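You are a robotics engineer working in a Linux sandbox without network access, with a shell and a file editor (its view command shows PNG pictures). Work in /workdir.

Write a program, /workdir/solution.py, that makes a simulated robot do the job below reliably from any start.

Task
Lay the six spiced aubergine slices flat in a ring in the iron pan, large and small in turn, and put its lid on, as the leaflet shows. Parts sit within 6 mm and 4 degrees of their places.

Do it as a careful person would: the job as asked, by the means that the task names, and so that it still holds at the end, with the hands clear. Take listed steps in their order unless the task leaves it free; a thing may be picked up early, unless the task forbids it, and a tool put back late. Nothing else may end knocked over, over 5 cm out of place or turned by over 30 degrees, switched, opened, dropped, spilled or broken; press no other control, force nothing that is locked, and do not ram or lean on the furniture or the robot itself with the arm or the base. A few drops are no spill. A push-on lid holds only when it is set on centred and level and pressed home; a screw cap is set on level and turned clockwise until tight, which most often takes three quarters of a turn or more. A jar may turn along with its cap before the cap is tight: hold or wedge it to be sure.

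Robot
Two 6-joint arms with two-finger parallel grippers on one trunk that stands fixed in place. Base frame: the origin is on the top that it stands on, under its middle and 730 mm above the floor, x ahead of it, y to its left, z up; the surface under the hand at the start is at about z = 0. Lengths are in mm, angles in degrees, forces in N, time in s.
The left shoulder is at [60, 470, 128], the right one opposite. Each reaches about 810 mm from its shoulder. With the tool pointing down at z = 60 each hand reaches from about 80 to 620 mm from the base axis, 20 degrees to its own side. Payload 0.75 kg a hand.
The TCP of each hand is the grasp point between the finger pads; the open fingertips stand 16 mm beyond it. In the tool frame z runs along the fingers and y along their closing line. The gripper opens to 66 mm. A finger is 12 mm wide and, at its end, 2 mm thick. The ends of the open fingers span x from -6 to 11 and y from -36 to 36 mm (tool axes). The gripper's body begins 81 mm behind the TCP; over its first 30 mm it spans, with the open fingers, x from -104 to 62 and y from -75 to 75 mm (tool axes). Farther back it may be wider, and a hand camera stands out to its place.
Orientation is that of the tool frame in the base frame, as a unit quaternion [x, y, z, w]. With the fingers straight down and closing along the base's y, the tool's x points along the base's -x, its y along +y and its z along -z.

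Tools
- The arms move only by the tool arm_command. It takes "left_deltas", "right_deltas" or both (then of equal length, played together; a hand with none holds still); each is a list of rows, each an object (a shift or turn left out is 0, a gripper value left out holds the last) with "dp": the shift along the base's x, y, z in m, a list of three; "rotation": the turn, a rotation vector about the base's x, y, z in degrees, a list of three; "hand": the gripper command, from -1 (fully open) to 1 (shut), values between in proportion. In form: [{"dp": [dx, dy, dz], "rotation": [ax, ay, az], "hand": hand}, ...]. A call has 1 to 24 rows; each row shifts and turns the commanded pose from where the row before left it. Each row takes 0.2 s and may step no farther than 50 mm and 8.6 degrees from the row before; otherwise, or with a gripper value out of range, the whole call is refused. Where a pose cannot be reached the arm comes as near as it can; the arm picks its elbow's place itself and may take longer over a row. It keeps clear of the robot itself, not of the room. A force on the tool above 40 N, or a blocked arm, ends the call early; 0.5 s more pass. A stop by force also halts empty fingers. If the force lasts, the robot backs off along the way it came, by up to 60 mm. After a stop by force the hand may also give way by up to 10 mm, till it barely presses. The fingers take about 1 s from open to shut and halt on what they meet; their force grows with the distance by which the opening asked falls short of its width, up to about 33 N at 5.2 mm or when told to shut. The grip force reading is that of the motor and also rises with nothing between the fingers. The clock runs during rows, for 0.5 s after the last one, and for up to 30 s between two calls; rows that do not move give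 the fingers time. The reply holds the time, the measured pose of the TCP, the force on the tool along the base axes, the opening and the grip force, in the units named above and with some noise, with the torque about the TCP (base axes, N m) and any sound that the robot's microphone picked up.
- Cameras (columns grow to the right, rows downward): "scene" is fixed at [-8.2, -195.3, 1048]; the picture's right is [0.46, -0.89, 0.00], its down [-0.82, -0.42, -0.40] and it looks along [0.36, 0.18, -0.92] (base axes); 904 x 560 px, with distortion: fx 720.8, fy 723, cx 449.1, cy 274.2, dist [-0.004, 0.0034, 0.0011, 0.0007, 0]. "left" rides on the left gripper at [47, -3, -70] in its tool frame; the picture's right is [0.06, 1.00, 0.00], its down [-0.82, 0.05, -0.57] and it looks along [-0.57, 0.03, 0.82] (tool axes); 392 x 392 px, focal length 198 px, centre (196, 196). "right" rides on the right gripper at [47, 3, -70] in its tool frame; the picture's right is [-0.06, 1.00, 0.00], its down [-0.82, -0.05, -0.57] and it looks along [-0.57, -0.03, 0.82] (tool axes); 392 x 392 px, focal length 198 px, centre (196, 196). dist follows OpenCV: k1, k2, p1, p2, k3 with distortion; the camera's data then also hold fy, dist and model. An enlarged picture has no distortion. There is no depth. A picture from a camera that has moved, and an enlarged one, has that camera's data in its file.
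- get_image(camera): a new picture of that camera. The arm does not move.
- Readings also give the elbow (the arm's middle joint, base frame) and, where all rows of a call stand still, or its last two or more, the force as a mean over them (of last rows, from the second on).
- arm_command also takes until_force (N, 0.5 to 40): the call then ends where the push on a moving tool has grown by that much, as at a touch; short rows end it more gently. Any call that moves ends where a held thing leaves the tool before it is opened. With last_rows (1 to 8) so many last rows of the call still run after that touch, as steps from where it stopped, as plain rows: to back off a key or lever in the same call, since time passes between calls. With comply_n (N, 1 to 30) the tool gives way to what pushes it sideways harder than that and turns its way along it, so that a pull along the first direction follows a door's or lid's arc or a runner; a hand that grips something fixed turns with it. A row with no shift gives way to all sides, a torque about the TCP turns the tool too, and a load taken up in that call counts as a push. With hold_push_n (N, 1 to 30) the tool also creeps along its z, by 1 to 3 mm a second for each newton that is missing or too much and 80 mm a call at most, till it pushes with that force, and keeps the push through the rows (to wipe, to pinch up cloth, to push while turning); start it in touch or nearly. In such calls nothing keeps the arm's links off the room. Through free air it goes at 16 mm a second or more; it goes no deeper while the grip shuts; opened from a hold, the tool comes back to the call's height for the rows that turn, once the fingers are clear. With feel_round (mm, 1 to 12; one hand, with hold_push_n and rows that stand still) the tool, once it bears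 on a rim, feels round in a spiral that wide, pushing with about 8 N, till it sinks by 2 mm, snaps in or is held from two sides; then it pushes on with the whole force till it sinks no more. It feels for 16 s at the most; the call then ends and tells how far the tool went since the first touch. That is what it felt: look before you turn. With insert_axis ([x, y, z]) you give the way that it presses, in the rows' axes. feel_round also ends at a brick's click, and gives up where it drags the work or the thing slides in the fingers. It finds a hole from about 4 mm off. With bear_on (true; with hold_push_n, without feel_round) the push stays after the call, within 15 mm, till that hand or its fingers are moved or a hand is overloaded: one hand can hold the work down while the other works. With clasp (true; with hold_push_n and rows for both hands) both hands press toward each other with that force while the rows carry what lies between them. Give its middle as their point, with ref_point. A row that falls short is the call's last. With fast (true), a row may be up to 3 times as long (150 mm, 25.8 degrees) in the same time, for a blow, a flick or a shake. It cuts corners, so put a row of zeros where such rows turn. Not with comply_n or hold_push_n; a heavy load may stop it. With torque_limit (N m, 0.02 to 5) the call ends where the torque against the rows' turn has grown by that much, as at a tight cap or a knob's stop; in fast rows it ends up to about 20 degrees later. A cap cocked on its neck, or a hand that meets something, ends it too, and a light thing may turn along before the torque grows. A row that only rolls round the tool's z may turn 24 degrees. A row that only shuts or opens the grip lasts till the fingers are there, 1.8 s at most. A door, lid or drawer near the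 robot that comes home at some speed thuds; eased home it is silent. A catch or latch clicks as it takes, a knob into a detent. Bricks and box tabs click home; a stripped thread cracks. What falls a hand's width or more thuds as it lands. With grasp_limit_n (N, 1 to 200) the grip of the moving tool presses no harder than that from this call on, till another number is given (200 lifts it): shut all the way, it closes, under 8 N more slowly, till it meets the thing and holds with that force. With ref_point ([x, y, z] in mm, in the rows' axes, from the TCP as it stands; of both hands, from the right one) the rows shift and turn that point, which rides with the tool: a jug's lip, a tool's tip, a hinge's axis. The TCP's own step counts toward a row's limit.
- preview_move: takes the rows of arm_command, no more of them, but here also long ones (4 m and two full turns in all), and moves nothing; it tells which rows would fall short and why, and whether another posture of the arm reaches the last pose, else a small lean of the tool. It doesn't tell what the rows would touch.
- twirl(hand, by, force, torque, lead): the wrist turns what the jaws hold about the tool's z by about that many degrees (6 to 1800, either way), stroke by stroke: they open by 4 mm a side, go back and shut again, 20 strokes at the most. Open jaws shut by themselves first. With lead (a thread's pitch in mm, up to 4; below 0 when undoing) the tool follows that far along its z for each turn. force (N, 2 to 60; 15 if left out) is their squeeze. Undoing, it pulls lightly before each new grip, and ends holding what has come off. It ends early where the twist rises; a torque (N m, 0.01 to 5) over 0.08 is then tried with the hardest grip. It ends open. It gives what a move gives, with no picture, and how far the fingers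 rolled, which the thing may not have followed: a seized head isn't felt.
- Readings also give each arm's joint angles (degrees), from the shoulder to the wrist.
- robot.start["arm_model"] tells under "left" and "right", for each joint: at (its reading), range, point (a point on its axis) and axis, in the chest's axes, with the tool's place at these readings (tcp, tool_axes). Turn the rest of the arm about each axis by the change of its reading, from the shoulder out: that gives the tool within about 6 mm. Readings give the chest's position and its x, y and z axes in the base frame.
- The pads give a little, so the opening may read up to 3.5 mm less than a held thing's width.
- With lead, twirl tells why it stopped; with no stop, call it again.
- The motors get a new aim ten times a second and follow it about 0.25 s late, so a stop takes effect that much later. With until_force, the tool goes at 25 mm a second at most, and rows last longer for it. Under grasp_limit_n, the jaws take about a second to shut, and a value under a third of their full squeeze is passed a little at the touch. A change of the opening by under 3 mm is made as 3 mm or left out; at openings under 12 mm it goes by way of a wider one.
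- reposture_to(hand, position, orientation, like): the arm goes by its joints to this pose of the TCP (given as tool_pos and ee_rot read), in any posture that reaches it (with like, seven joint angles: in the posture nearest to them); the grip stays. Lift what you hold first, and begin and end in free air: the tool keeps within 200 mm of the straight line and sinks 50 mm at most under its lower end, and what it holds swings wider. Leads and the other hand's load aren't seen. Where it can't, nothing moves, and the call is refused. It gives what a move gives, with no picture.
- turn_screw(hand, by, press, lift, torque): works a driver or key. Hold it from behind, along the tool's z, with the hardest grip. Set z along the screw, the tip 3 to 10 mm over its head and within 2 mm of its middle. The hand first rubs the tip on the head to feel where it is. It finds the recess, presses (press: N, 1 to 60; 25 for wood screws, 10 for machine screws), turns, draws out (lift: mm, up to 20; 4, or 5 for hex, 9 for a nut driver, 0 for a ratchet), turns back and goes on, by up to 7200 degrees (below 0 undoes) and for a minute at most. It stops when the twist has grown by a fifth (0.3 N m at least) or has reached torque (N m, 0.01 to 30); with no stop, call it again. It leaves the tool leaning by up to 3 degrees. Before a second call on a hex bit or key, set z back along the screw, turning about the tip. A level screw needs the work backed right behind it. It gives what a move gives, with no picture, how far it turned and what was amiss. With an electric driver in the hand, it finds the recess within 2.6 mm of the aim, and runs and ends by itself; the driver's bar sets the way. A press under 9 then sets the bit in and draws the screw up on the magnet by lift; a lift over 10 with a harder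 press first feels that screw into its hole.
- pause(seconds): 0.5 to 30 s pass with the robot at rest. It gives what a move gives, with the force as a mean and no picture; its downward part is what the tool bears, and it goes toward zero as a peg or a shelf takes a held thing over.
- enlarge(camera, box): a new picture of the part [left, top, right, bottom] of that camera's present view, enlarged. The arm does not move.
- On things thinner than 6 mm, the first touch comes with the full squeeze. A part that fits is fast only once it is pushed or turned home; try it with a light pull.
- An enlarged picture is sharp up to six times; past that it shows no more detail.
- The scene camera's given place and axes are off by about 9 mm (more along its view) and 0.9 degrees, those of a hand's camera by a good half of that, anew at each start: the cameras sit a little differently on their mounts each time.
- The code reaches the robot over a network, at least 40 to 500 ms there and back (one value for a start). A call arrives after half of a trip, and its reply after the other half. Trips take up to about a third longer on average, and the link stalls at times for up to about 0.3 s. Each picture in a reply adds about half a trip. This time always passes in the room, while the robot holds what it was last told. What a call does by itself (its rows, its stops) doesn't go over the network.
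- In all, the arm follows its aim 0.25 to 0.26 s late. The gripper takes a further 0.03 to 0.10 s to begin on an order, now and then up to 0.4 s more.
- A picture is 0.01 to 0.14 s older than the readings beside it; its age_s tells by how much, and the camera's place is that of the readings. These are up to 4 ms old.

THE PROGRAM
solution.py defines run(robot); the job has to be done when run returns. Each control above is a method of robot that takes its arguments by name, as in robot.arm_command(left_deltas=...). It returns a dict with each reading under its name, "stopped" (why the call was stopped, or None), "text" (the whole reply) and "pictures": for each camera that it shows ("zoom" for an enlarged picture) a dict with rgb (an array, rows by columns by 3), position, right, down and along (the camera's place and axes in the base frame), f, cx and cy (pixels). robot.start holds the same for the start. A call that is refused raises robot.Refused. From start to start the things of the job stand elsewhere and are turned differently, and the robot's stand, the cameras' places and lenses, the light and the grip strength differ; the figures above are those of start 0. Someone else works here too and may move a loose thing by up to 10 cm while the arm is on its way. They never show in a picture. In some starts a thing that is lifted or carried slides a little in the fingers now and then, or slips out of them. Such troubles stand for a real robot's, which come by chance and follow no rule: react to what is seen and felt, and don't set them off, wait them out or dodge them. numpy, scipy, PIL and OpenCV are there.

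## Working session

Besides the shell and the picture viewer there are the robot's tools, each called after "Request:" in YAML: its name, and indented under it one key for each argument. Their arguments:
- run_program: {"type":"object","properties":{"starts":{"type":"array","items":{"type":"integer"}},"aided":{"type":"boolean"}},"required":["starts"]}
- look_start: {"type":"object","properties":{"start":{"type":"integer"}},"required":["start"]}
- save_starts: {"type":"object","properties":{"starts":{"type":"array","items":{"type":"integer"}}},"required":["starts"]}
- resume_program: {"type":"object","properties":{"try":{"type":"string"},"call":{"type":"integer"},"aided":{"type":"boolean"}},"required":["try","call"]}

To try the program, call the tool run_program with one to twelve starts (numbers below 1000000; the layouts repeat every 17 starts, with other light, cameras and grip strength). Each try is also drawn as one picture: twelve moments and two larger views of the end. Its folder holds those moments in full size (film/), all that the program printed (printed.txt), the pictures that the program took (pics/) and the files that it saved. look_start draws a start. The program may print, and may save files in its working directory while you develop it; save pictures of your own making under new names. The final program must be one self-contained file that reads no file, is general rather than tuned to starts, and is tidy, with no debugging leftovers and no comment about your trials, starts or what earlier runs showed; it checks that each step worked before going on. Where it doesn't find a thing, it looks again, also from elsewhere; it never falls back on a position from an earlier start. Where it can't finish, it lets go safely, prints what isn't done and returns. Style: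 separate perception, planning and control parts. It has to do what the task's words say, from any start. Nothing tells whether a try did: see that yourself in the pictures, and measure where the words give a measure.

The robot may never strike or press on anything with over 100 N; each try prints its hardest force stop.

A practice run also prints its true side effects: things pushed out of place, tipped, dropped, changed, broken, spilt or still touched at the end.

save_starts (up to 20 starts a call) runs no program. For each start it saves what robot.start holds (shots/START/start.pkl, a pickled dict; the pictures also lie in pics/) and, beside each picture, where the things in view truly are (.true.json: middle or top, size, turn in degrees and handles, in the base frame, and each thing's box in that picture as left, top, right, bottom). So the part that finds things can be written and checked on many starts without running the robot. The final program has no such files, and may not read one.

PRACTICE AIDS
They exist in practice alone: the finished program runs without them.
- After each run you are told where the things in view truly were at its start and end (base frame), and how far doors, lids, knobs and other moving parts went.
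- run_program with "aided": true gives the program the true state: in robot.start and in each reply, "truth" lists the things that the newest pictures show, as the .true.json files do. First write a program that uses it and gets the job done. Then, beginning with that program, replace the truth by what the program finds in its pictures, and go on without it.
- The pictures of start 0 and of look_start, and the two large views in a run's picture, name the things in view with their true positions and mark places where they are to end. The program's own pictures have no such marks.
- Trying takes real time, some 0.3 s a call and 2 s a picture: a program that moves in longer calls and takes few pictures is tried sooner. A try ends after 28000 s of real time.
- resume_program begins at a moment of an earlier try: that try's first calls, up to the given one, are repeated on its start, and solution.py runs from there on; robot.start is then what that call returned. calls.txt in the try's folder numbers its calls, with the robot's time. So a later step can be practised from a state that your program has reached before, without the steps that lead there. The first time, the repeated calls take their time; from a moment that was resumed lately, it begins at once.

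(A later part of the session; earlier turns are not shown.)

```bash
cd /workdir && ls && cat build.sh && wc -l src/*.py && cat src/p1.py src/p2.py
```

```text
__pycache__
build.sh
pics
runs
shots
solution.py
src
start0
tmp
#!/bin/sh
cd /workdir; cat src/p1.py src/p2.py src/p3.py src/p4.py src/p5.py src/p6.py > src/core.py
if [ "$1" = final ]; then cp src/core.py solution.py; else cat src/core.py src/dev.py > solution.py; fi
python3 -m py_compile solution.py && wc -l solution.py
  1483 src/core.py
    60 src/dev.py
   130 src/p1.py
   406 src/p2.py
   338 src/p3.py
   177 src/p4.py
   231 src/p5.py
   201 src/p6.py
  3026 total
"""Lay six aubergine slices in a ring in the iron pan and put the lid on.

The arms' own readings are off by millimetres and degrees, so every picture of
a hand camera refines one estimate of both the things' poses and the arms'
errors. Moves are planned and carried out in that estimate.

Lengths are in mm. Poses are 4 x 4 matrices in the base frame. Angles are in
radians unless they are multiplied by DEG.
"""
from collections import namedtuple

import cv2
import numpy as np
from scipy.ndimage import gaussian_filter1d, map_coordinates
from scipy.spatial.transform import Rotation

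DEG = np.pi / 180
UP = np.array([0.0, 0.0, 1.0])
SIDES = {"left": 1, "right": -1}
BOARD_TOP = 12.0
FULL_OPENING = 66.0
# The work lies this side of the leaflet, whose printed slices must not count.
FARTHEST_AHEAD = 555.0


class Trouble(Exception):
    """A step did not work out."""


# ---------------------------------------------------------------------------
# Geometry and kinematics
# ---------------------------------------------------------------------------

def spin(vector):
    """The rotation matrix of a rotation vector."""
    return cv2.Rodrigues(np.array(vector, float))[0]


def spin_vector(matrix):
    return Rotation.from_matrix(matrix).as_rotvec()


def frame(position, axes=np.eye(3)):
    pose = np.eye(4)
    pose[:3, :3], pose[:3, 3] = axes, position
    return pose


def transform(pose, points):
    return np.asarray(points) @ pose[:3, :3].T + pose[:3, 3]


def inverse(pose):
    return frame(-pose[:3, 3] @ pose[:3, :3], pose[:3, :3].T)


def raised(pose, height):
    return frame(height * UP) @ pose


def gap_between(start, end):
    """The shift and the rotation vector that lead from one pose to another."""
    return end[:3, 3] - start[:3, 3], spin_vector(end[:3, :3] @ start[:3, :3].T)


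def norm(vectors):
    return np.linalg.norm(vectors, axis=-1)


def unit(vectors):
    return vectors / np.maximum(norm(vectors), 1e-9)[..., None]


def nearest_rotation(columns):
    u, _, vt = np.linalg.svd(np.transpose(columns))
    return u @ vt


def spokes(count):
    """Level unit vectors, evenly spread round the vertical."""
    angles = np.arange(count) * 2 * np.pi / count
    return np.stack([np.cos(angles), np.sin(angles), np.zeros(count)], axis=1)


def tool_axes(heading, lean):
    """Fingers down, leaning toward the heading and closing level, across it."""
    return spin(heading * UP) @ spin([0, np.pi - lean, 0])


class Chain:
    """Forward and inverse kinematics of one arm."""

    def __init__(self, model, chest):
        self.moving = [j for j, (low, high) in enumerate(model["range"]) if high > low]
        self.home = np.array(model["at"])[self.moving] * DEG
        self.limits = np.array(model["range"])[self.moving] * DEG
        self.axes = unit(np.array(model["axis"])[self.moving])
        self.points = np.array(model["point"])[self.moving] + chest
        self.tool = frame(np.add(model["tcp"], chest), nearest_rotation(model["tool_axes"]))
        self.shoulder = self.points[1]

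    def links(self, joints):
        """The tool's pose, each joint's axis and a point on each axis."""
        turn, shift = np.eye(3), np.zeros(3)
        axes, points = np.empty((6, 3)), np.empty((6, 3))
        for j, angle in enumerate(joints - self.home):
            axes[j], points[j] = turn @ self.axes[j], turn @ self.points[j] + shift
            turn = turn @ spin(self.axes[j] * angle)
            shift = points[j] - turn @ self.points[j]
        return frame(shift, turn) @ self.tool, axes, points

    def pose(self, joints):
        return self.links(joints)[0]

    def solve(self, pose, seed):
        """The joint angles near the seed that give the pose, or None."""
        joints = np.array(seed, float)
        for _ in range(30):
            tool, axes, points = self.links(joints)
            shift, turn = gap_between(tool, pose)
            error = np.r_[shift, 200 * turn]
            if norm(error) < 0.02:
                within = (joints > self.limits[:, 0]) & (joints < self.limits[:, 1])
                return joints if within.all() else None
            jacobian = np.hstack([np.cross(axes, tool[:3, 3] - points), 200 * axes]).T
            step = np.linalg.solve(jacobian.T @ jacobian + 10 * np.eye(6), jacobian.T @ error)
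            joints += step * min(1.0, 0.4 / np.abs(step).max())
        return None


# ---------------------------------------------------------------------------
# Perception: the shapes of the things
# ---------------------------------------------------------------------------

# A stretch of visible edge in a thing's own frame. The picture's layer of that
# name falls off along `outward`; `rough` is how far (mm) the real edge strays.
Outline = namedtuple("Outline", "layer points tangents outward rough")


def circle(layer, radius, height, count, rough, keep=slice(None)):
    outward = spokes(count)[keep]
    return Outline(layer, outward * radius + height * UP, np.cross(UP, outward), outward, rough)


def cylinder_distance(points, radius, bottom, top):
    """The signed distance of points from a cylinder round the z axis."""
    radial = norm(points[..., :2]) - radius
    axial = np.maximum(bottom - points[..., 2], points[..., 2] - top)
    outside = np.hypot(np.maximum(radial, 0), np.maximum(axial, 0))
    return outside + np.minimum(np.maximum(radial, axial), 0)


class Thing:
    """Something whose pose is estimated.

    Its seven parameters are x, y, z, two tilts, the yaw and how much wider
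    than its nominal outline it is.
    """

    # How far it may shift or turn unnoticed between two pictures.
    WANDER = np.array([0.15, 0.15, 0.02, 0, 0, 0, 0])

    def __init__(self):
        self.in_view = False
        self.held_by = None
        self.frozen_tool = None

    @staticmethod
    def pose_at(params):
        return frame(params[:3], spin([params[3], params[4], 0]) @ spin(params[5] * UP))

    @staticmethod
    def params_at(pose, wider):
        normal = pose[:3, 2]
        tilt = unit(np.cross(UP, normal)) * np.arccos(np.clip(normal[2], -1, 1))
        yaw = spin_vector(spin(tilt).T @ pose[:3, :3])[2]
        return np.r_[pose[:3, 3], tilt[:2], yaw, wider]


class Slice(Thing):
    """An aubergine slice; its origin is its middle."""

    HALF_HEIGHT = 9.0
    RADIUS = {"large": 27.4, "small": 21.6}

    def __init__(self, size):
        super().__init__()
        self.size = size
        self.radius = self.RADIUS[size]

    def outlines(self, eye):
        return [circle("yellow", self.radius, self.HALF_HEIGHT, 40, 1.2)]

    def distance(self, points):
        return cylinder_distance(points, self.radius + 0.5, -self.HALF_HEIGHT, self.HALF_HEIGHT)


class Pan(Thing):
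    """The iron pan; its origin is the middle of its floor, its handles lie along y."""

    FLOOR = BOARD_TOP + 3.0
    FLOOR_RADIUS, RIM_RADIUS, RIM_HEIGHT, DEPTH = 98.7, 122.5, 45.7, 47.0
    WALL_SLOPE = 24 * DEG
    HANDLE_REACH, HANDLE_HALF_WIDTH, HANDLE_HEIGHT, HANDLE_TUBE = 152.2, 29.9, 38.7, 4.0

    def __init__(self):
        super().__init__()
        self.handles_found = False

    def outlines(self, eye):
        outward = spokes(120)
        sight = unit(eye - outward * self.FLOOR_RADIUS)
        wall = UP * np.sin(self.WALL_SLOPE) - outward * np.cos(self.WALL_SLOPE)
        inside_shows = (sight * wall).sum(axis=1) > 0.05
        lines = [circle("dark", self.RIM_RADIUS, self.RIM_HEIGHT, 120, 0.5, inside_shows),
                 circle("oil", self.FLOOR_RADIUS, 0.2, 120, 0.8, inside_shows)]
        return lines + [self.handle_outline(eye)] * self.handles_found

    def handle_outline(self, eye):
        legs = [(x * self.HANDLE_HALF_WIDTH, y) for x in (-1, 1) for y in (129, 133, 137)]
        bar = [(x, self.HANDLE_REACH) for x in np.linspace(-16, 16, 5)]
        middles = np.array([(x, end * y, self.HANDLE_HEIGHT)
                            for end in (-1, 1) for x, y in legs + bar])
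        tangents = np.array(([(0.0, 1, 0)] * len(legs) + [(1.0, 0, 0)] * len(bar)) * 2)
        across = unit(np.cross(tangents, middles - eye))
        outward = np.vstack([across, -across])
        points = np.tile(middles, (2, 1)) + self.HANDLE_TUBE * outward
        return Outline("dark", points, np.tile(tangents, (2, 1)), outward, 0.3)

    def distance(self, points):
        radial, height = norm(points[..., :2]), points[..., 2]
        to_wall = ((self.FLOOR_RADIUS - radial) * np.cos(self.WALL_SLOPE)
                   + height * np.sin(self.WALL_SLOPE))
        body = np.maximum(cylinder_distance(points, self.RIM_RADIUS, -3, self.DEPTH), to_wall)
        beyond = np.abs(points - [0, 0, self.HANDLE_HEIGHT]) - self.HANDLE_TUBE
        beyond -= [self.HANDLE_HALF_WIDTH, self.HANDLE_REACH, 0]
        handles = np.maximum(norm(np.maximum(beyond, 0)), self.RIM_RADIUS - 3 - radial)
        return np.minimum(body, handles)


class Lid(Thing):
    """The glass lid; its origin is the middle of the underside of its steel flange."""

    LIP, RADIUS, INNER_RADIUS, FLANGE = 8.0, 125.5, 113.0, 2.6
    KNOB_RADIUS, KNOB_BOTTOM, KNOB_TOP = 19.5, 34.6, 51.7

    def outlines(self, eye):
        side_shows = spokes(48) @ eye > self.KNOB_RADIUS
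        return [circle("steel", self.RADIUS, self.FLANGE, 120, 0.5),
                circle("dark", self.KNOB_RADIUS, self.KNOB_TOP, 48, 0.4, ~side_shows),
                circle("dark", self.KNOB_RADIUS, self.KNOB_BOTTOM, 48, 0.6, side_shows)]

    def distance(self, points):
        knob = cylinder_distance(points, self.KNOB_RADIUS, self.KNOB_BOTTOM - 12, self.KNOB_TOP + 2)
        ring = cylinder_distance(points, self.RADIUS, -self.LIP, self.FLANGE + 2)
        return np.minimum(knob, np.maximum(ring, self.INNER_RADIUS - norm(points[..., :2])))


class Fingers(Thing):
    """The two fingers at some opening, in tool axes about a given origin."""

    # One finger's outline as its camera sees it; y counts from the pad's face.
    CORNERS = np.array([[19.0, 24.8, -37.3], [8.03, 2.01, 16], [8.03, 0, 16], [-1.68, 0, 16],
                        [-21.1, 5.34, -38], [-24, 8, -55], [0, 70, -45], [18, 70, -37]])

    def __init__(self, opening, origin):
        super().__init__()
        self.corners = [(self.CORNERS + [0, opening / 2, 0]) * [1, side, 1] - origin
                        for side in (-1, 1)]

    def outlines(self, eye):
        lines = []
        for corners, side in zip(self.corners, (-1, 1)):
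            for first, shares in ((0, np.linspace(0.31, 0.96, 24)), (2, np.linspace(0.25, 0.75, 5)),
                                  (3, np.linspace(0.05, 0.9, 24))):
                along = corners[first + 1] - corners[first]
                points = corners[first] + np.outer(shares, along)
                outward = unit(np.cross(points - eye, along)) * side
                lines.append(Outline("dark", points, np.tile(unit(along), (len(shares), 1)),
                                     outward, 0.0))
        return lines


# ---------------------------------------------------------------------------
# Perception: measuring in pictures
# ---------------------------------------------------------------------------

class Picture:
    """One picture of a hand camera, split into layers that bring out edges."""

    LEAST_CONTRAST = {"yellow": 3.0, "dark": 3.0, "oil": 1.5, "steel": 3.0}

    def __init__(self, shot):
        self.focal = np.array([shot["f"], shot.get("fy", shot["f"])])
        self.centre = np.array([shot["cx"], shot["cy"]])
        self.read_camera = frame(shot["position"], nearest_rotation(
            [shot["right"], shot["down"], shot["along"]]))
        red, green, blue = cv2.split(np.asarray(shot["rgb"], np.float32))
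        warm = (red + green) / 2
        self.grey = (red + green + blue) / 3
        self.yellowness = np.maximum(warm - blue, 0)
        self.chroma = cv2.GaussianBlur((warm - blue) / (warm + blue + 10), (0, 0), 1)
        self.layers = {"yellow": 8 * np.sqrt(self.yellowness), "oil": 100 * self.chroma,
                       "dark": -16 * np.sqrt(self.grey + 4), "steel": 16 * np.sqrt(self.grey + 4)}
        self.free = np.ones(self.grey.shape, np.float32)
        self.free[[0, -1]] = self.free[:, [0, -1]] = 0

    def project(self, camera, points):
        local = transform(inverse(camera), points)
        pixels = self.centre + self.focal * local[..., :2] / np.maximum(local[..., 2:], 1)
        return np.where(local[..., 2:] > 1, pixels, -1e4)

    def cast(self, camera, pixels, height):
        """Where the rays through some pixels meet a level plane."""
        flat = (pixels - self.centre) / self.focal
        rays = np.concatenate([flat, np.ones_like(flat[..., :1])], axis=-1) @ camera[:3, :3].T
        return camera[:3, 3] + rays * (height - camera[2, 3]) / np.minimum(rays[..., 2:], -1e-3)

    @staticmethod
    def sample(layer, pixels):
        where = [pixels[..., 1] - 0.5, pixels[..., 0] - 0.5]
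        return map_coordinates(layer, where, order=1, mode="nearest")

    def shows(self, pixels):
        return self.sample(self.free, pixels) > 0.99

    def cover(self, polygon, margin=4):
        """Mark a part of the picture as hidden."""
        polygon = np.round(polygon).astype(np.int32)
        cv2.fillPoly(self.free, [polygon], 0)
        cv2.polylines(self.free, [polygon], True, 0, 2 * margin)

    def find_edges(self, layer, pixels, normals, window):
        """The best edge along each normal, and whether it is a clear one."""
        offsets = np.arange(-window - 2, window + 2.01, 0.5)
        track = pixels[:, None] + offsets[:, None] * normals[:, None]
        slope = -2 * gaussian_filter1d(self.sample(self.layers[layer], track), 1.6, order=1)
        slope = (np.abs(slope) if layer == "steel" else slope) * self.shows(track)
        slope, offsets = slope[:, 3:-3], offsets[3:-3]
        before, peak, after, offsets = slope[:, :-2], slope[:, 1:-1], slope[:, 2:], offsets[1:-1]
        if layer == "steel":
            # The ring is lighter or darker than its ground and has several
            # edges side by side, of which the outermost is wanted.
            score = np.minimum(peak, 6) * np.exp(0.3 * offsets / window)
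        else:
            score = peak * np.exp(-0.5 * (offsets / window) ** 2)
        score *= (peak >= np.maximum(before, after)) & (before * after > 0)
        best = np.arange(len(pixels)), score.argmax(axis=1)
        fine = 0.5 * (before - after)[best] / np.minimum((before - 2 * peak + after)[best], -1e-6)
        marks = pixels + (offsets[best[1]] + 0.5 * np.clip(fine, -1, 1))[:, None] * normals
        return marks, (score[best] > 0) & (peak[best] > self.LEAST_CONTRAST[layer])


class Sighting:
    """The edges of one thing in one picture, and the parameters that fit them."""

    def __init__(self, picture, camera, thing, guess, spread, hidden=None):
        self.picture, self.camera, self.thing = picture, camera, thing
        self.params, self.seen, self.match = np.array(guess, float), 0.0, 0.0
        stiffness = np.linalg.inv(spread)
        for window in self.windows(spread):
            if not self.measure(window, hidden):
                return
            for _ in range(2):
                errors, slopes = self.weighted(self.camera, self.params, max(2.0, window / 2))
                self.params -= np.linalg.solve(
                    slopes.T @ slopes + stiffness,
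                    slopes.T @ errors + stiffness @ (self.params - guess))
        self.clear &= np.abs(self.residuals(camera, self.params)[0]) < 1.2 * self.noise
        self.seen, self.match = len(self.clear) / self.total, self.clear.mean()

    def windows(self, spread):
        """Search widths in pixels, from what the uncertainty calls for down to the finest."""
        scale = self.picture.focal[0] / max(norm(self.params[:3] - self.camera[:3, 3]), 90)
        widest = 2.5 * scale * np.sqrt(np.diag(spread)[:3].max())
        return [5.0 * k for k in (4, 3, 2) if widest > 5 * (k - 1)] + [6.0, 4.0, 3.0]

    def measure(self, window, hidden):
        picture, pose = self.picture, Thing.pose_at(self.params)
        view = inverse(pose) @ self.camera
        parts, self.total = [], 0
        for line in self.thing.outlines(view[:3, 3]):
            self.total += len(line.points)
            points = line.points + self.params[6] * line.outward
            pixels = picture.project(view, points)
            keep = picture.shows(pixels)
            if hidden and keep.any():
                keep[keep] = ~hidden(transform(pose, points[keep]))
            if not keep.any():
                continue
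            points, pixels, outward = points[keep], pixels[keep], line.outward[keep]
            along = picture.project(view, points + 0.1 * line.tangents[keep]) - pixels
            away = picture.project(view, points + 0.1 * outward) - pixels
            normals = unit(along[:, ::-1] * [1, -1])
            normals *= np.sign((normals * away).sum(axis=1))[:, None]
            marks, clear = picture.find_edges(line.layer, pixels, normals, window)
            noise = np.hypot(1.0, line.rough * picture.focal[0] / norm(points - view[:3, 3]))
            parts.append((line.points[keep], outward, marks, normals, noise, clear))
        if sum(len(part[0]) for part in parts) < 8:
            return False
        self.points, self.outward, self.marks, self.normals, self.noise, self.clear = map(
            np.concatenate, zip(*parts))
        return True

    def residuals(self, camera, params):
        """Each edge's distance (pixels) from the outline and its slope by the parameters."""
        pose = Thing.pose_at(params)
        points = transform(pose, self.points + params[6] * self.outward)
        errors = ((self.picture.project(camera, points) - self.marks) * self.normals).sum(axis=1)
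        local = transform(inverse(camera), points)
        lateral = self.normals * self.picture.focal / local[:, 2:]
        deep = -(lateral * local[:, :2]).sum(axis=1) / local[:, 2]
        by_shift = np.c_[lateral, deep] @ camera[:3, :3].T
        by_turn = np.cross(points - params[:3], by_shift)
        by_width = (by_shift * (self.outward @ pose[:3, :3].T)).sum(axis=1)
        return errors, np.c_[by_shift, by_turn, by_width]

    def weighted(self, camera, params, tolerance):
        errors, slopes = self.residuals(camera, params)
        weights = self.clear / self.noise / np.hypot(1, errors / self.noise / tolerance)
        return errors * weights, slopes * weights[:, None]


def blob_borders(picture, layer, levels, least_area):
    """The unhidden border pixels of all regions where a layer tops each level."""
    for level in levels:
        mask = ((layer > level) & (picture.free > 0)).astype(np.uint8)
        for contour in cv2.findContours(mask, cv2.RETR_LIST, cv2.CHAIN_APPROX_NONE)[0]:
            if cv2.contourArea(contour, True) < -least_area:
                pixels = contour[:, 0] + 0.5
                beside = pixels[:, None] + [(2, 0), (-2, 0), (0, 2), (0, -2)]
                pixels = pixels[picture.shows(beside).all(axis=1)]
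                if len(pixels) >= 20:
                    yield pixels


def fit_circle(points):
    """Centre and radius of a level circle through most of the points, and their scatter."""
    weights, design = np.ones(len(points)), np.c_[2 * points[:, :2], np.ones(len(points))]
    for _ in range(4):
        centre = np.linalg.lstsq(design * weights[:, None],
                                 (points[:, :2] ** 2).sum(axis=1) * weights, rcond=None)[0][:2]
        radii = norm(points[:, :2] - centre)
        radius = np.median(radii)
        weights = 1 / (1 + ((radii - radius) / 2) ** 2)
    return centre, radius, np.percentile(np.abs(radii - radius), 80)


def find_discs(picture, camera, layer, levels, height, smallest, largest):
    """Round blobs at some height as (centre, radius), the roundest first."""
    found = []
    for pixels in blob_borders(picture, layer, levels, 100):
        points = picture.cast(camera, pixels, height)
        centre, radius, scatter = fit_circle(points)
        bearings = np.arctan2(*(points[:, :2] - centre).T)
        arc = np.count_nonzero(np.histogram(bearings, 24, (-np.pi, np.pi))[0]) / 24
        if smallest < radius < largest and scatter < 0.13 * radius and arc > 0.45:
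            found.append((scatter / radius / arc, np.r_[centre, height], radius))
    discs = []
    for _, centre, radius in sorted(found, key=lambda disc: disc[0]):
        if all(norm(centre - other) > radius for other, _ in discs):
            discs.append((centre, radius))
    return discs


def find_slices(picture, camera, height):
    """The slices in a picture as (middle, size), given the height of their middles."""
    layer = cv2.GaussianBlur(picture.yellowness, (0, 0), 1)
    levels, top = (50, 62, 76, 92, 110, 130), height + Slice.HALF_HEIGHT
    found = []
    for centre, radius in find_discs(picture, camera, layer, levels, top, 17, 34):
        face = picture.project(camera, centre + 0.6 * radius * spokes(16))
        face = face[picture.shows(face)]
        vivid = len(face) and np.median(picture.sample(picture.chroma, face)) > 0.45
        if vivid and centre[0] < FARTHEST_AHEAD:
            size = min(Slice.RADIUS, key=lambda name: abs(Slice.RADIUS[name] - radius))
            found.append((centre - Slice.HALF_HEIGHT * UP, size))
    return found


def find_lids(picture, camera, height):
    """Places where the lid may be, going by dark blobs of its knob's size."""
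    layer = -cv2.GaussianBlur(picture.grey, (0, 0), 1)
    knob, places = (Lid.KNOB_BOTTOM + Lid.KNOB_TOP) / 2, []
    for pixels in blob_borders(picture, layer, (-120, -90, -65, -45, -30, -20), 100):
        points = picture.cast(camera, pixels, height + knob)[:, :2].astype(np.float32)
        centre, sides, _ = cv2.minAreaRect(points)
        place = np.r_[centre, height]
        if 33 < min(sides) < 54 and max(sides) < 80 and all(norm(place - p) > 4 for p in places):
            places.append(place)
    return places[:5]


def find_pans(picture, camera):
    """Places where the pan may be: a dark ring with brighter ground round it."""
    cell, height = 4.0, Pan.FLOOR + Pan.RIM_HEIGHT
    steps = np.arange(-130, 131) * cell
    ground = np.stack(np.broadcast_arrays(steps + camera[0, 3], (steps + camera[1, 3])[:, None],
                                          height), axis=-1)
    pixels = picture.project(camera, ground)
    valid = picture.shows(pixels).astype(np.float32)
    light = np.log(picture.sample(picture.grey, pixels) + 10) * valid
    radii = np.hypot(*np.mgrid[-45:46, -45:46]) * cell / Pan.RIM_RADIUS

    def band(inner, outer):
        kernel = ((radii > inner) & (radii < outer)).astype(np.float32)
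        count = cv2.filter2D(valid, -1, kernel, borderType=cv2.BORDER_CONSTANT)
        total = cv2.filter2D(light, -1, kernel, borderType=cv2.BORDER_CONSTANT)
        return total / np.maximum(count, 1), count / kernel.sum()

    places = []
    for scale in (1.0, 0.93, 1.08):
        wall, wall_share = band(0.82 * scale, 0.98 * scale)
        round_it, round_share = band(1.02 * scale, 1.2 * scale)
        score = (round_it - wall) * np.minimum(np.minimum(wall_share, round_share), 0.5)
        if score.max() > 0.2:
            places.append((score.max(), ground.reshape(-1, 3)[score.argmax()]))
    return [place - Pan.RIM_HEIGHT * UP for _, place in sorted(places, key=lambda p: -p[0])]


def find_handles(picture, camera, centre, near):
    """The pan's yaw, of its two alike the one nearer to a given yaw, or None."""
    pan, scores = Pan(), []
    yaws = near + np.arange(-90, 90, 1.0) * DEG
    for yaw in yaws:
        view = inverse(frame(centre, spin(yaw * UP))) @ camera
        line = pan.handle_outline(view[:3, 3])
        inner, outer = (picture.project(view, line.points + k * line.outward) for k in (-3.5, 3.5))
        step = picture.sample(picture.layers["dark"], inner) - picture.sample(
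            picture.layers["dark"], outer)
        step = (step * picture.shows(inner) * picture.shows(outer)).reshape(2, -1)
        scores.append(np.clip(step.min(axis=0) / 40, -0.5, 1).sum())
    scores = gaussian_filter1d(np.array(scores), 1.5, mode="wrap")
    return yaws[scores.argmax()] if scores.max() > 5 else None
```

```bash
cd /workdir && cat src/p3.py
```

```text
# ---------------------------------------------------------------------------
# Perception: one estimate of the things and of the arms' errors
# ---------------------------------------------------------------------------

class Belief:
    """A Gaussian over several blocks of numbers, each with an owner."""

    def __init__(self):
        self.mean, self.cov, self.index = np.zeros(0), np.zeros((0, 0)), {}

    def __getitem__(self, owner):
        return self.mean[self.index[owner]]

    def put(self, owner, mean, sigma):
        """Start a block afresh, independent of all the others."""
        if owner in self.index:
            self.drop(owner)
        self.index[owner] = len(self.mean) + np.arange(len(mean))
        self.mean = np.r_[self.mean, mean]
        self.cov = np.pad(self.cov, (0, len(mean)))
        self.loosen(owner, sigma)

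    def drop(self, owner):
        keep = np.ones(len(self.mean), bool)
        keep[self.index.pop(owner)] = False
        self.mean, self.cov = self.mean[keep], self.cov[np.ix_(keep, keep)]
        self.index = {other: np.cumsum(keep)[old] - 1 for other, old in self.index.items()}

    def loosen(self, owner, sigma, fade=1.0):
        """Let a block fade toward zero and grow less certain."""
        factor, index = np.ones(len(self.mean)), self.index[owner]
        factor[index] = fade
        self.mean, self.cov = self.mean * factor, self.cov * np.outer(factor, factor)
        self.cov[index, index] += np.square(sigma)


class ArmErrors:
    """How an arm's true pose and its camera's true place differ from the readings.

    Its parameters are six lasting and six drifting joint offsets, the sag of
    shoulder and elbow, and a shift of the whole arm.
    """

    DRIFT = np.r_[np.zeros(6), np.array([0.12, 0.2, 0.2, 0.35, 0.35, 0.35]) * DEG, np.zeros(5)]
    SIGMA = np.r_[np.array([1.5, 2, 2, 3.5, 3.5, 3.5]) * DEG, DRIFT[6:12], DEG, DEG, 2, 2, 2]
    LOAD = np.r_[0, 0.7 * DEG, 0.7 * DEG, 0.7 * DEG, DEG, 0.3 * DEG, np.zeros(11)]

    def __init__(self, chain, read_tool, read_camera):
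        self.chain = chain
        self.read_mount = inverse(read_tool) @ read_camera
        self.mount, self.mount_match = self.read_mount, 0.0
        self.last_joints = chain.home

    def mixing(self, joints):
        """The matrix that turns the parameters into joint offsets."""
        points = self.chain.links(joints)[2]
        sag = np.zeros((6, 5))
        sag[1, 0] = norm((points[4] - points[1])[:2]) / 500 - 0.8
        sag[2, 1] = norm((points[4] - points[2])[:2]) / 300 - 0.9
        return np.hstack([np.eye(6), np.eye(6), sag])

    def tool(self, joints, params):
        return frame(params[-3:]) @ self.chain.pose(joints + self.mixing(joints) @ params)

    def joints_for(self, tool, params, seed):
        """The joint readings at which the tool truly has a pose, or None."""
        joints = self.chain.solve(frame(-params[-3:]) @ tool, seed)
        return None if joints is None else joints - self.mixing(joints) @ params

    def leverage(self, joints, params, point):
        """How a point fixed to the tool shifts and turns with the parameters."""
        mixing = self.mixing(joints)
        _, axes, points = self.chain.links(joints + mixing @ params)
        leverage = np.hstack([np.cross(axes, point - points), axes]).T @ mixing
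        leverage[:3, -3:] = np.eye(3)
        return leverage

    def calibrate(self, picture, opening):
        """Find the camera's place on the gripper from its view of the fingers."""
        origin = self.read_mount[:3, 3]
        spread = np.diag(np.r_[[5.0] * 3, [0.35 * DEG] * 3, 0.01] ** 2)
        camera, fingers = frame(-origin) @ self.read_mount, Fingers(opening, origin)
        sighting = Sighting(picture, camera, fingers, np.zeros(7), spread)
        sighting = Sighting(picture, camera, fingers, sighting.params, spread)
        if sighting.match > self.mount_match:
            self.mount = frame(origin) @ inverse(Thing.pose_at(sighting.params)) @ camera
            self.mount_match = sighting.match


class Scene:
    """What is known of the things and the arms, kept up to date from pictures."""

    # Uncertainty of a thing that has just been found or set down.
    FRESH = {Slice: np.array([30, 30, 2.0, 1.0 * DEG, 1.0 * DEG, 1e-3, 0.4]),
             Pan: np.array([50, 50, 0.5, 0.1 * DEG, 0.1 * DEG, 3 * DEG, 0.1]),
             Lid: np.array([50, 50, 2.5, 1.5 * DEG, 1.5 * DEG, 1e-3, 0.1])}
    HELD = np.array([2, 1.5, 1.5, 1.5 * DEG, 1.5 * DEG, 1e-3, 0.15])
    SLACK = np.array([2.5, 2.5, 1.0, 0.5 * DEG, 0.5 * DEG, 1.0 * DEG, 0.1])
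    SLICE_HEIGHT = BOARD_TOP + 3.5 + Slice.HALF_HEIGHT
    # Of the pan's two alike yaws, the ring is laid out by the one nearer to this.
    PAN_YAW = -107 * DEG

    def __init__(self, errors):
        self.errors, self.belief = errors, Belief()
        self.slices, self.pan, self.lid = [], None, None
        self.lid_wanted = False
        for side in errors:
            self.belief.put(side, np.zeros(len(ArmErrors.SIGMA)), ArmErrors.SIGMA)

    def things(self):
        return [thing for thing in [self.pan, self.lid] + self.slices if thing]

    def pose(self, thing):
        return Thing.pose_at(self.belief[thing])

    def place(self, thing):
        return self.belief[thing][:3]

    def tool(self, side, joints):
        return self.errors[side].tool(joints, self.belief[side])

    def joints_for(self, side, tool, seed):
        return self.errors[side].joints_for(tool, self.belief[side], seed)

    def in_hand(self, thing):
        """A held thing's pose in the tool frame."""
        return inverse(thing.frozen_tool) @ self.pose(thing)

    def clearance(self, points, but=None):
        """Each point's distance from the nearest thing at rest."""
        least = np.full(points.shape[:-1], np.inf)
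        for thing in self.things():
            if thing is not but and not thing.held_by:
                least = np.minimum(least, thing.distance(transform(inverse(self.pose(thing)), points)))
        return least

    def add(self, thing, place, yaw=0.0):
        self.belief.put(thing, np.r_[place, 0, 0, yaw, 0], self.FRESH[type(thing)])
        return thing

    def forget(self, thing):
        self.belief.drop(thing)
        self.slices = [other for other in self.slices if other is not thing]
        self.pan = None if thing is self.pan else self.pan
        self.lid = None if thing is self.lid else self.lid

    def attach(self, thing, side, joints):
        """From now on the thing's pose counts from the tool's present pose."""
        thing.held_by, thing.frozen_tool = side, self.tool(side, joints)
        self.belief.put(thing, self.belief[thing], self.HELD)

    def detach(self, thing, joints, height):
        """The thing now rests level where the hand is, with its origin at a height."""
        place = (self.tool(thing.held_by, joints) @ self.in_hand(thing))[:2, 3]
        sigma = np.r_[4, 4, 1, self.FRESH[type(thing)][3:]]
        self.belief.put(thing, np.r_[place, height, 0, 0, 0, self.belief[thing][6]], sigma)
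        thing.held_by = thing.frozen_tool = None

    def observe(self, side, shot, joints, opening):
        """Take in a picture of one hand's camera."""
        errors, picture = self.errors[side], Picture(shot)
        if errors.mount_match < 0.9 and opening > FULL_OPENING - 2:
            errors.calibrate(picture, opening)
        joints = errors.chain.solve(picture.read_camera @ inverse(errors.read_mount), joints)
        fade = np.exp(-0.05 - norm(joints - errors.last_joints) / (40 * DEG))
        errors.last_joints = joints
        self.belief.loosen(side, errors.DRIFT * np.sqrt(1 - fade ** 2), np.where(errors.DRIFT, fade, 1))
        for thing in self.things():
            self.belief.loosen(thing, thing.WANDER)
            thing.in_view = False
        for corners in Fingers(opening, 0).corners:
            picture.cover(picture.project(errors.mount, corners))
        View(self, side, joints, picture).read()


class View:
    """Finds the things in one picture and folds what it measures into the scene."""

    def __init__(self, scene, side, joints, picture):
        self.scene, self.belief, self.picture = scene, scene.belief, picture
        self.side, self.joints, self.errors = side, joints, scene.errors[side]
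        self.held = next((thing for thing in scene.things() if thing.held_by == side), None)

    def read(self):
        if self.held:
            self.read_held()
        self.fuse(self.read_pan())
        self.read_handles()
        self.fuse(self.read_slices() + self.read_lid())

    def camera(self, thing=None, mean=None):
        if thing and thing.held_by:
            return thing.frozen_tool @ self.errors.mount
        params = (self.belief.mean if mean is None else mean)[self.belief.index[self.side]]
        return self.errors.tool(self.joints, params) @ self.errors.mount

    def leverage(self, thing, mean):
        """How a thing's pose, as the camera sees it, changes with all that is estimated."""
        own, arm = self.belief.index[thing], self.belief.index[self.side]
        leverage = np.zeros((7, len(mean)))
        leverage[:, own] = np.eye(7)
        if not thing.held_by:
            leverage[:6, arm] = -self.errors.leverage(self.joints, mean[arm], mean[own[:3]])
        return leverage

    def hidden(self, points, thing):
        """Which points lie behind other things."""
        eye = self.camera()[:3, 3]
        shares = np.arange(3.0, 130, 4)[:, None] / norm(eye - points)[:, None, None]
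        rays = points[:, None] + np.minimum(shares, 0.8) * (eye - points)[:, None]
        least = self.scene.clearance(rays, but=thing)
        if self.held:
            held = self.scene.tool(self.side, self.joints) @ self.scene.in_hand(self.held)
            least = np.minimum(least, self.held.distance(transform(inverse(held), rays)))
        return least.min(axis=1) < 2.5

    def sight(self, thing, place=None):
        """Fit a thing's outline, starting from where it is believed to be or from a place."""
        leverage, guess = self.leverage(thing, self.belief.mean), self.belief[thing]
        spread = leverage @ self.belief.cov @ leverage.T + np.diag(Scene.SLACK ** 2)
        if place is not None:
            guess[:2] = place[:2]
            shrink = np.minimum(1, (15 if isinstance(thing, Pan) else 4) / np.sqrt(np.diag(spread)))
            shrink[2:] = 1
            spread = spread * np.outer(shrink, shrink)
        hidden = None if thing.held_by else lambda points: self.hidden(points, thing)
        return Sighting(self.picture, self.camera(thing), thing, guess, spread, hidden)

    def fuse(self, sightings):
        """Update the belief; a thing that does not fit in is taken to have been moved."""
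        if not sightings:
            return
        belief, mean = self.belief, self.belief.mean.copy()
        movable = [belief.index[s.thing][:5 if s.thing.held_by else 2] for s in sightings]
        jumps = np.zeros(len(mean))
        for sighting, index in zip(sightings, movable):
            sighting.thing.in_view = True
            mean[index] = sighting.params[:len(index)]
            jumps[index] = np.square(mean - belief.mean)[index]
        for _ in range(7):
            stiffness = np.linalg.inv(belief.cov + np.diag(jumps))
            hessian, gradient = stiffness.copy(), stiffness @ (mean - belief.mean)
            for sighting in sightings:
                thing = sighting.thing
                errors, slopes = sighting.weighted(self.camera(thing, mean), mean[belief.index[thing]], 3)
                slopes = slopes @ self.leverage(thing, mean)
                hessian += slopes.T @ slopes
                gradient += slopes.T @ errors
            mean -= np.linalg.solve(hessian, gradient)
            jumps = np.square(jumps * (stiffness @ (mean - belief.mean))) / 3
        belief.mean, belief.cov = mean, np.linalg.inv(hessian)

    def read_held(self):
        sighting = self.sight(self.held)
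        if sighting.seen > 0.2 and sighting.match > 0.5:
            self.fuse([sighting])
        if isinstance(self.held, Slice):
            rims = [circle("", self.held.radius, k * Slice.HALF_HEIGHT, 24, 0).points for k in (-1, 1)]
            view = inverse(self.scene.in_hand(self.held)) @ self.errors.mount
            pixels = self.picture.project(view, np.vstack(rims)).astype(np.float32)
            self.picture.cover(cv2.convexHull(pixels)[:, 0], 6)

    def best_sighting(self, thing, places):
        """The best fit of the pan or the lid at any of some places, or None."""
        sightings = [self.sight(thing, place) for place in places]
        return max((s for s in sightings if s.seen > 0.3 and s.match > 0.7),
                   key=lambda s: s.match, default=None)

    def read_pan(self):
        scene, pan = self.scene, self.scene.pan
        sighting = pan and self.sight(pan)
        if sighting and sighting.match > 0.65:
            return [sighting] * (sighting.seen > 0.08)
        places = find_pans(self.picture, self.camera())
        if not places:
            return []
        other = scene.add(Pan(), places[0], self.belief[pan][5] if pan else Scene.PAN_YAW)
        sighting = self.best_sighting(other, places)
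        if not sighting:
            scene.forget(other)
            return []
        if pan:
            scene.forget(pan)
        scene.pan = other
        return [sighting]

    def read_handles(self):
        pan = self.scene.pan
        if pan and pan.in_view and not pan.handles_found:
            params = self.belief[pan]
            yaw = find_handles(self.picture, self.camera(), params[:3], params[5])
            if yaw is not None:
                pan.handles_found = True
                self.belief.mean[self.belief.index[pan][5]] = yaw
                self.belief.loosen(pan, np.eye(7)[5] * 2 * DEG)

    def read_lid(self):
        scene, lid = self.scene, self.scene.lid
        if not scene.lid_wanted or lid and lid.held_by:
            return []
        sighting = lid and self.sight(lid)
        if sighting and sighting.match > 0.7:
            return [sighting] * (sighting.seen > 0.2)
        places = find_lids(self.picture, self.camera(), BOARD_TOP + Lid.LIP)
        if not places:
            return []
        other = scene.add(Lid(), places[0])
        sighting = self.best_sighting(other, places)
        if not sighting:
            scene.forget(other)
            return []
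        if lid:
            scene.forget(lid)
        scene.lid = other
        return [sighting]

    def read_slices(self):
        scene, places = self.scene, {}
        resting = [thing for thing in scene.slices if not thing.held_by]
        for place, size in find_slices(self.picture, self.camera(), Scene.SLICE_HEIGHT):
            near = [thing for thing in resting if norm((scene.place(thing) - place)[:2]) < 22]
            if near and near[0].size != size:
                resting.remove(near[0])
                scene.forget(near.pop(0))
            if not near:
                near = [scene.add(Slice(size), place)]
                scene.slices += near
            places[near[0]] = place
        sightings = []
        for thing in [thing for thing in scene.slices if not thing.held_by]:
            sighting = self.sight(thing, places.get(thing))
            if sighting.seen > 0.3 and sighting.match > 0.65:
                sightings.append(sighting)
            elif thing not in resting or sighting.seen > 0.6 and sighting.match < 0.4:
                scene.forget(thing)
        return sightings
```

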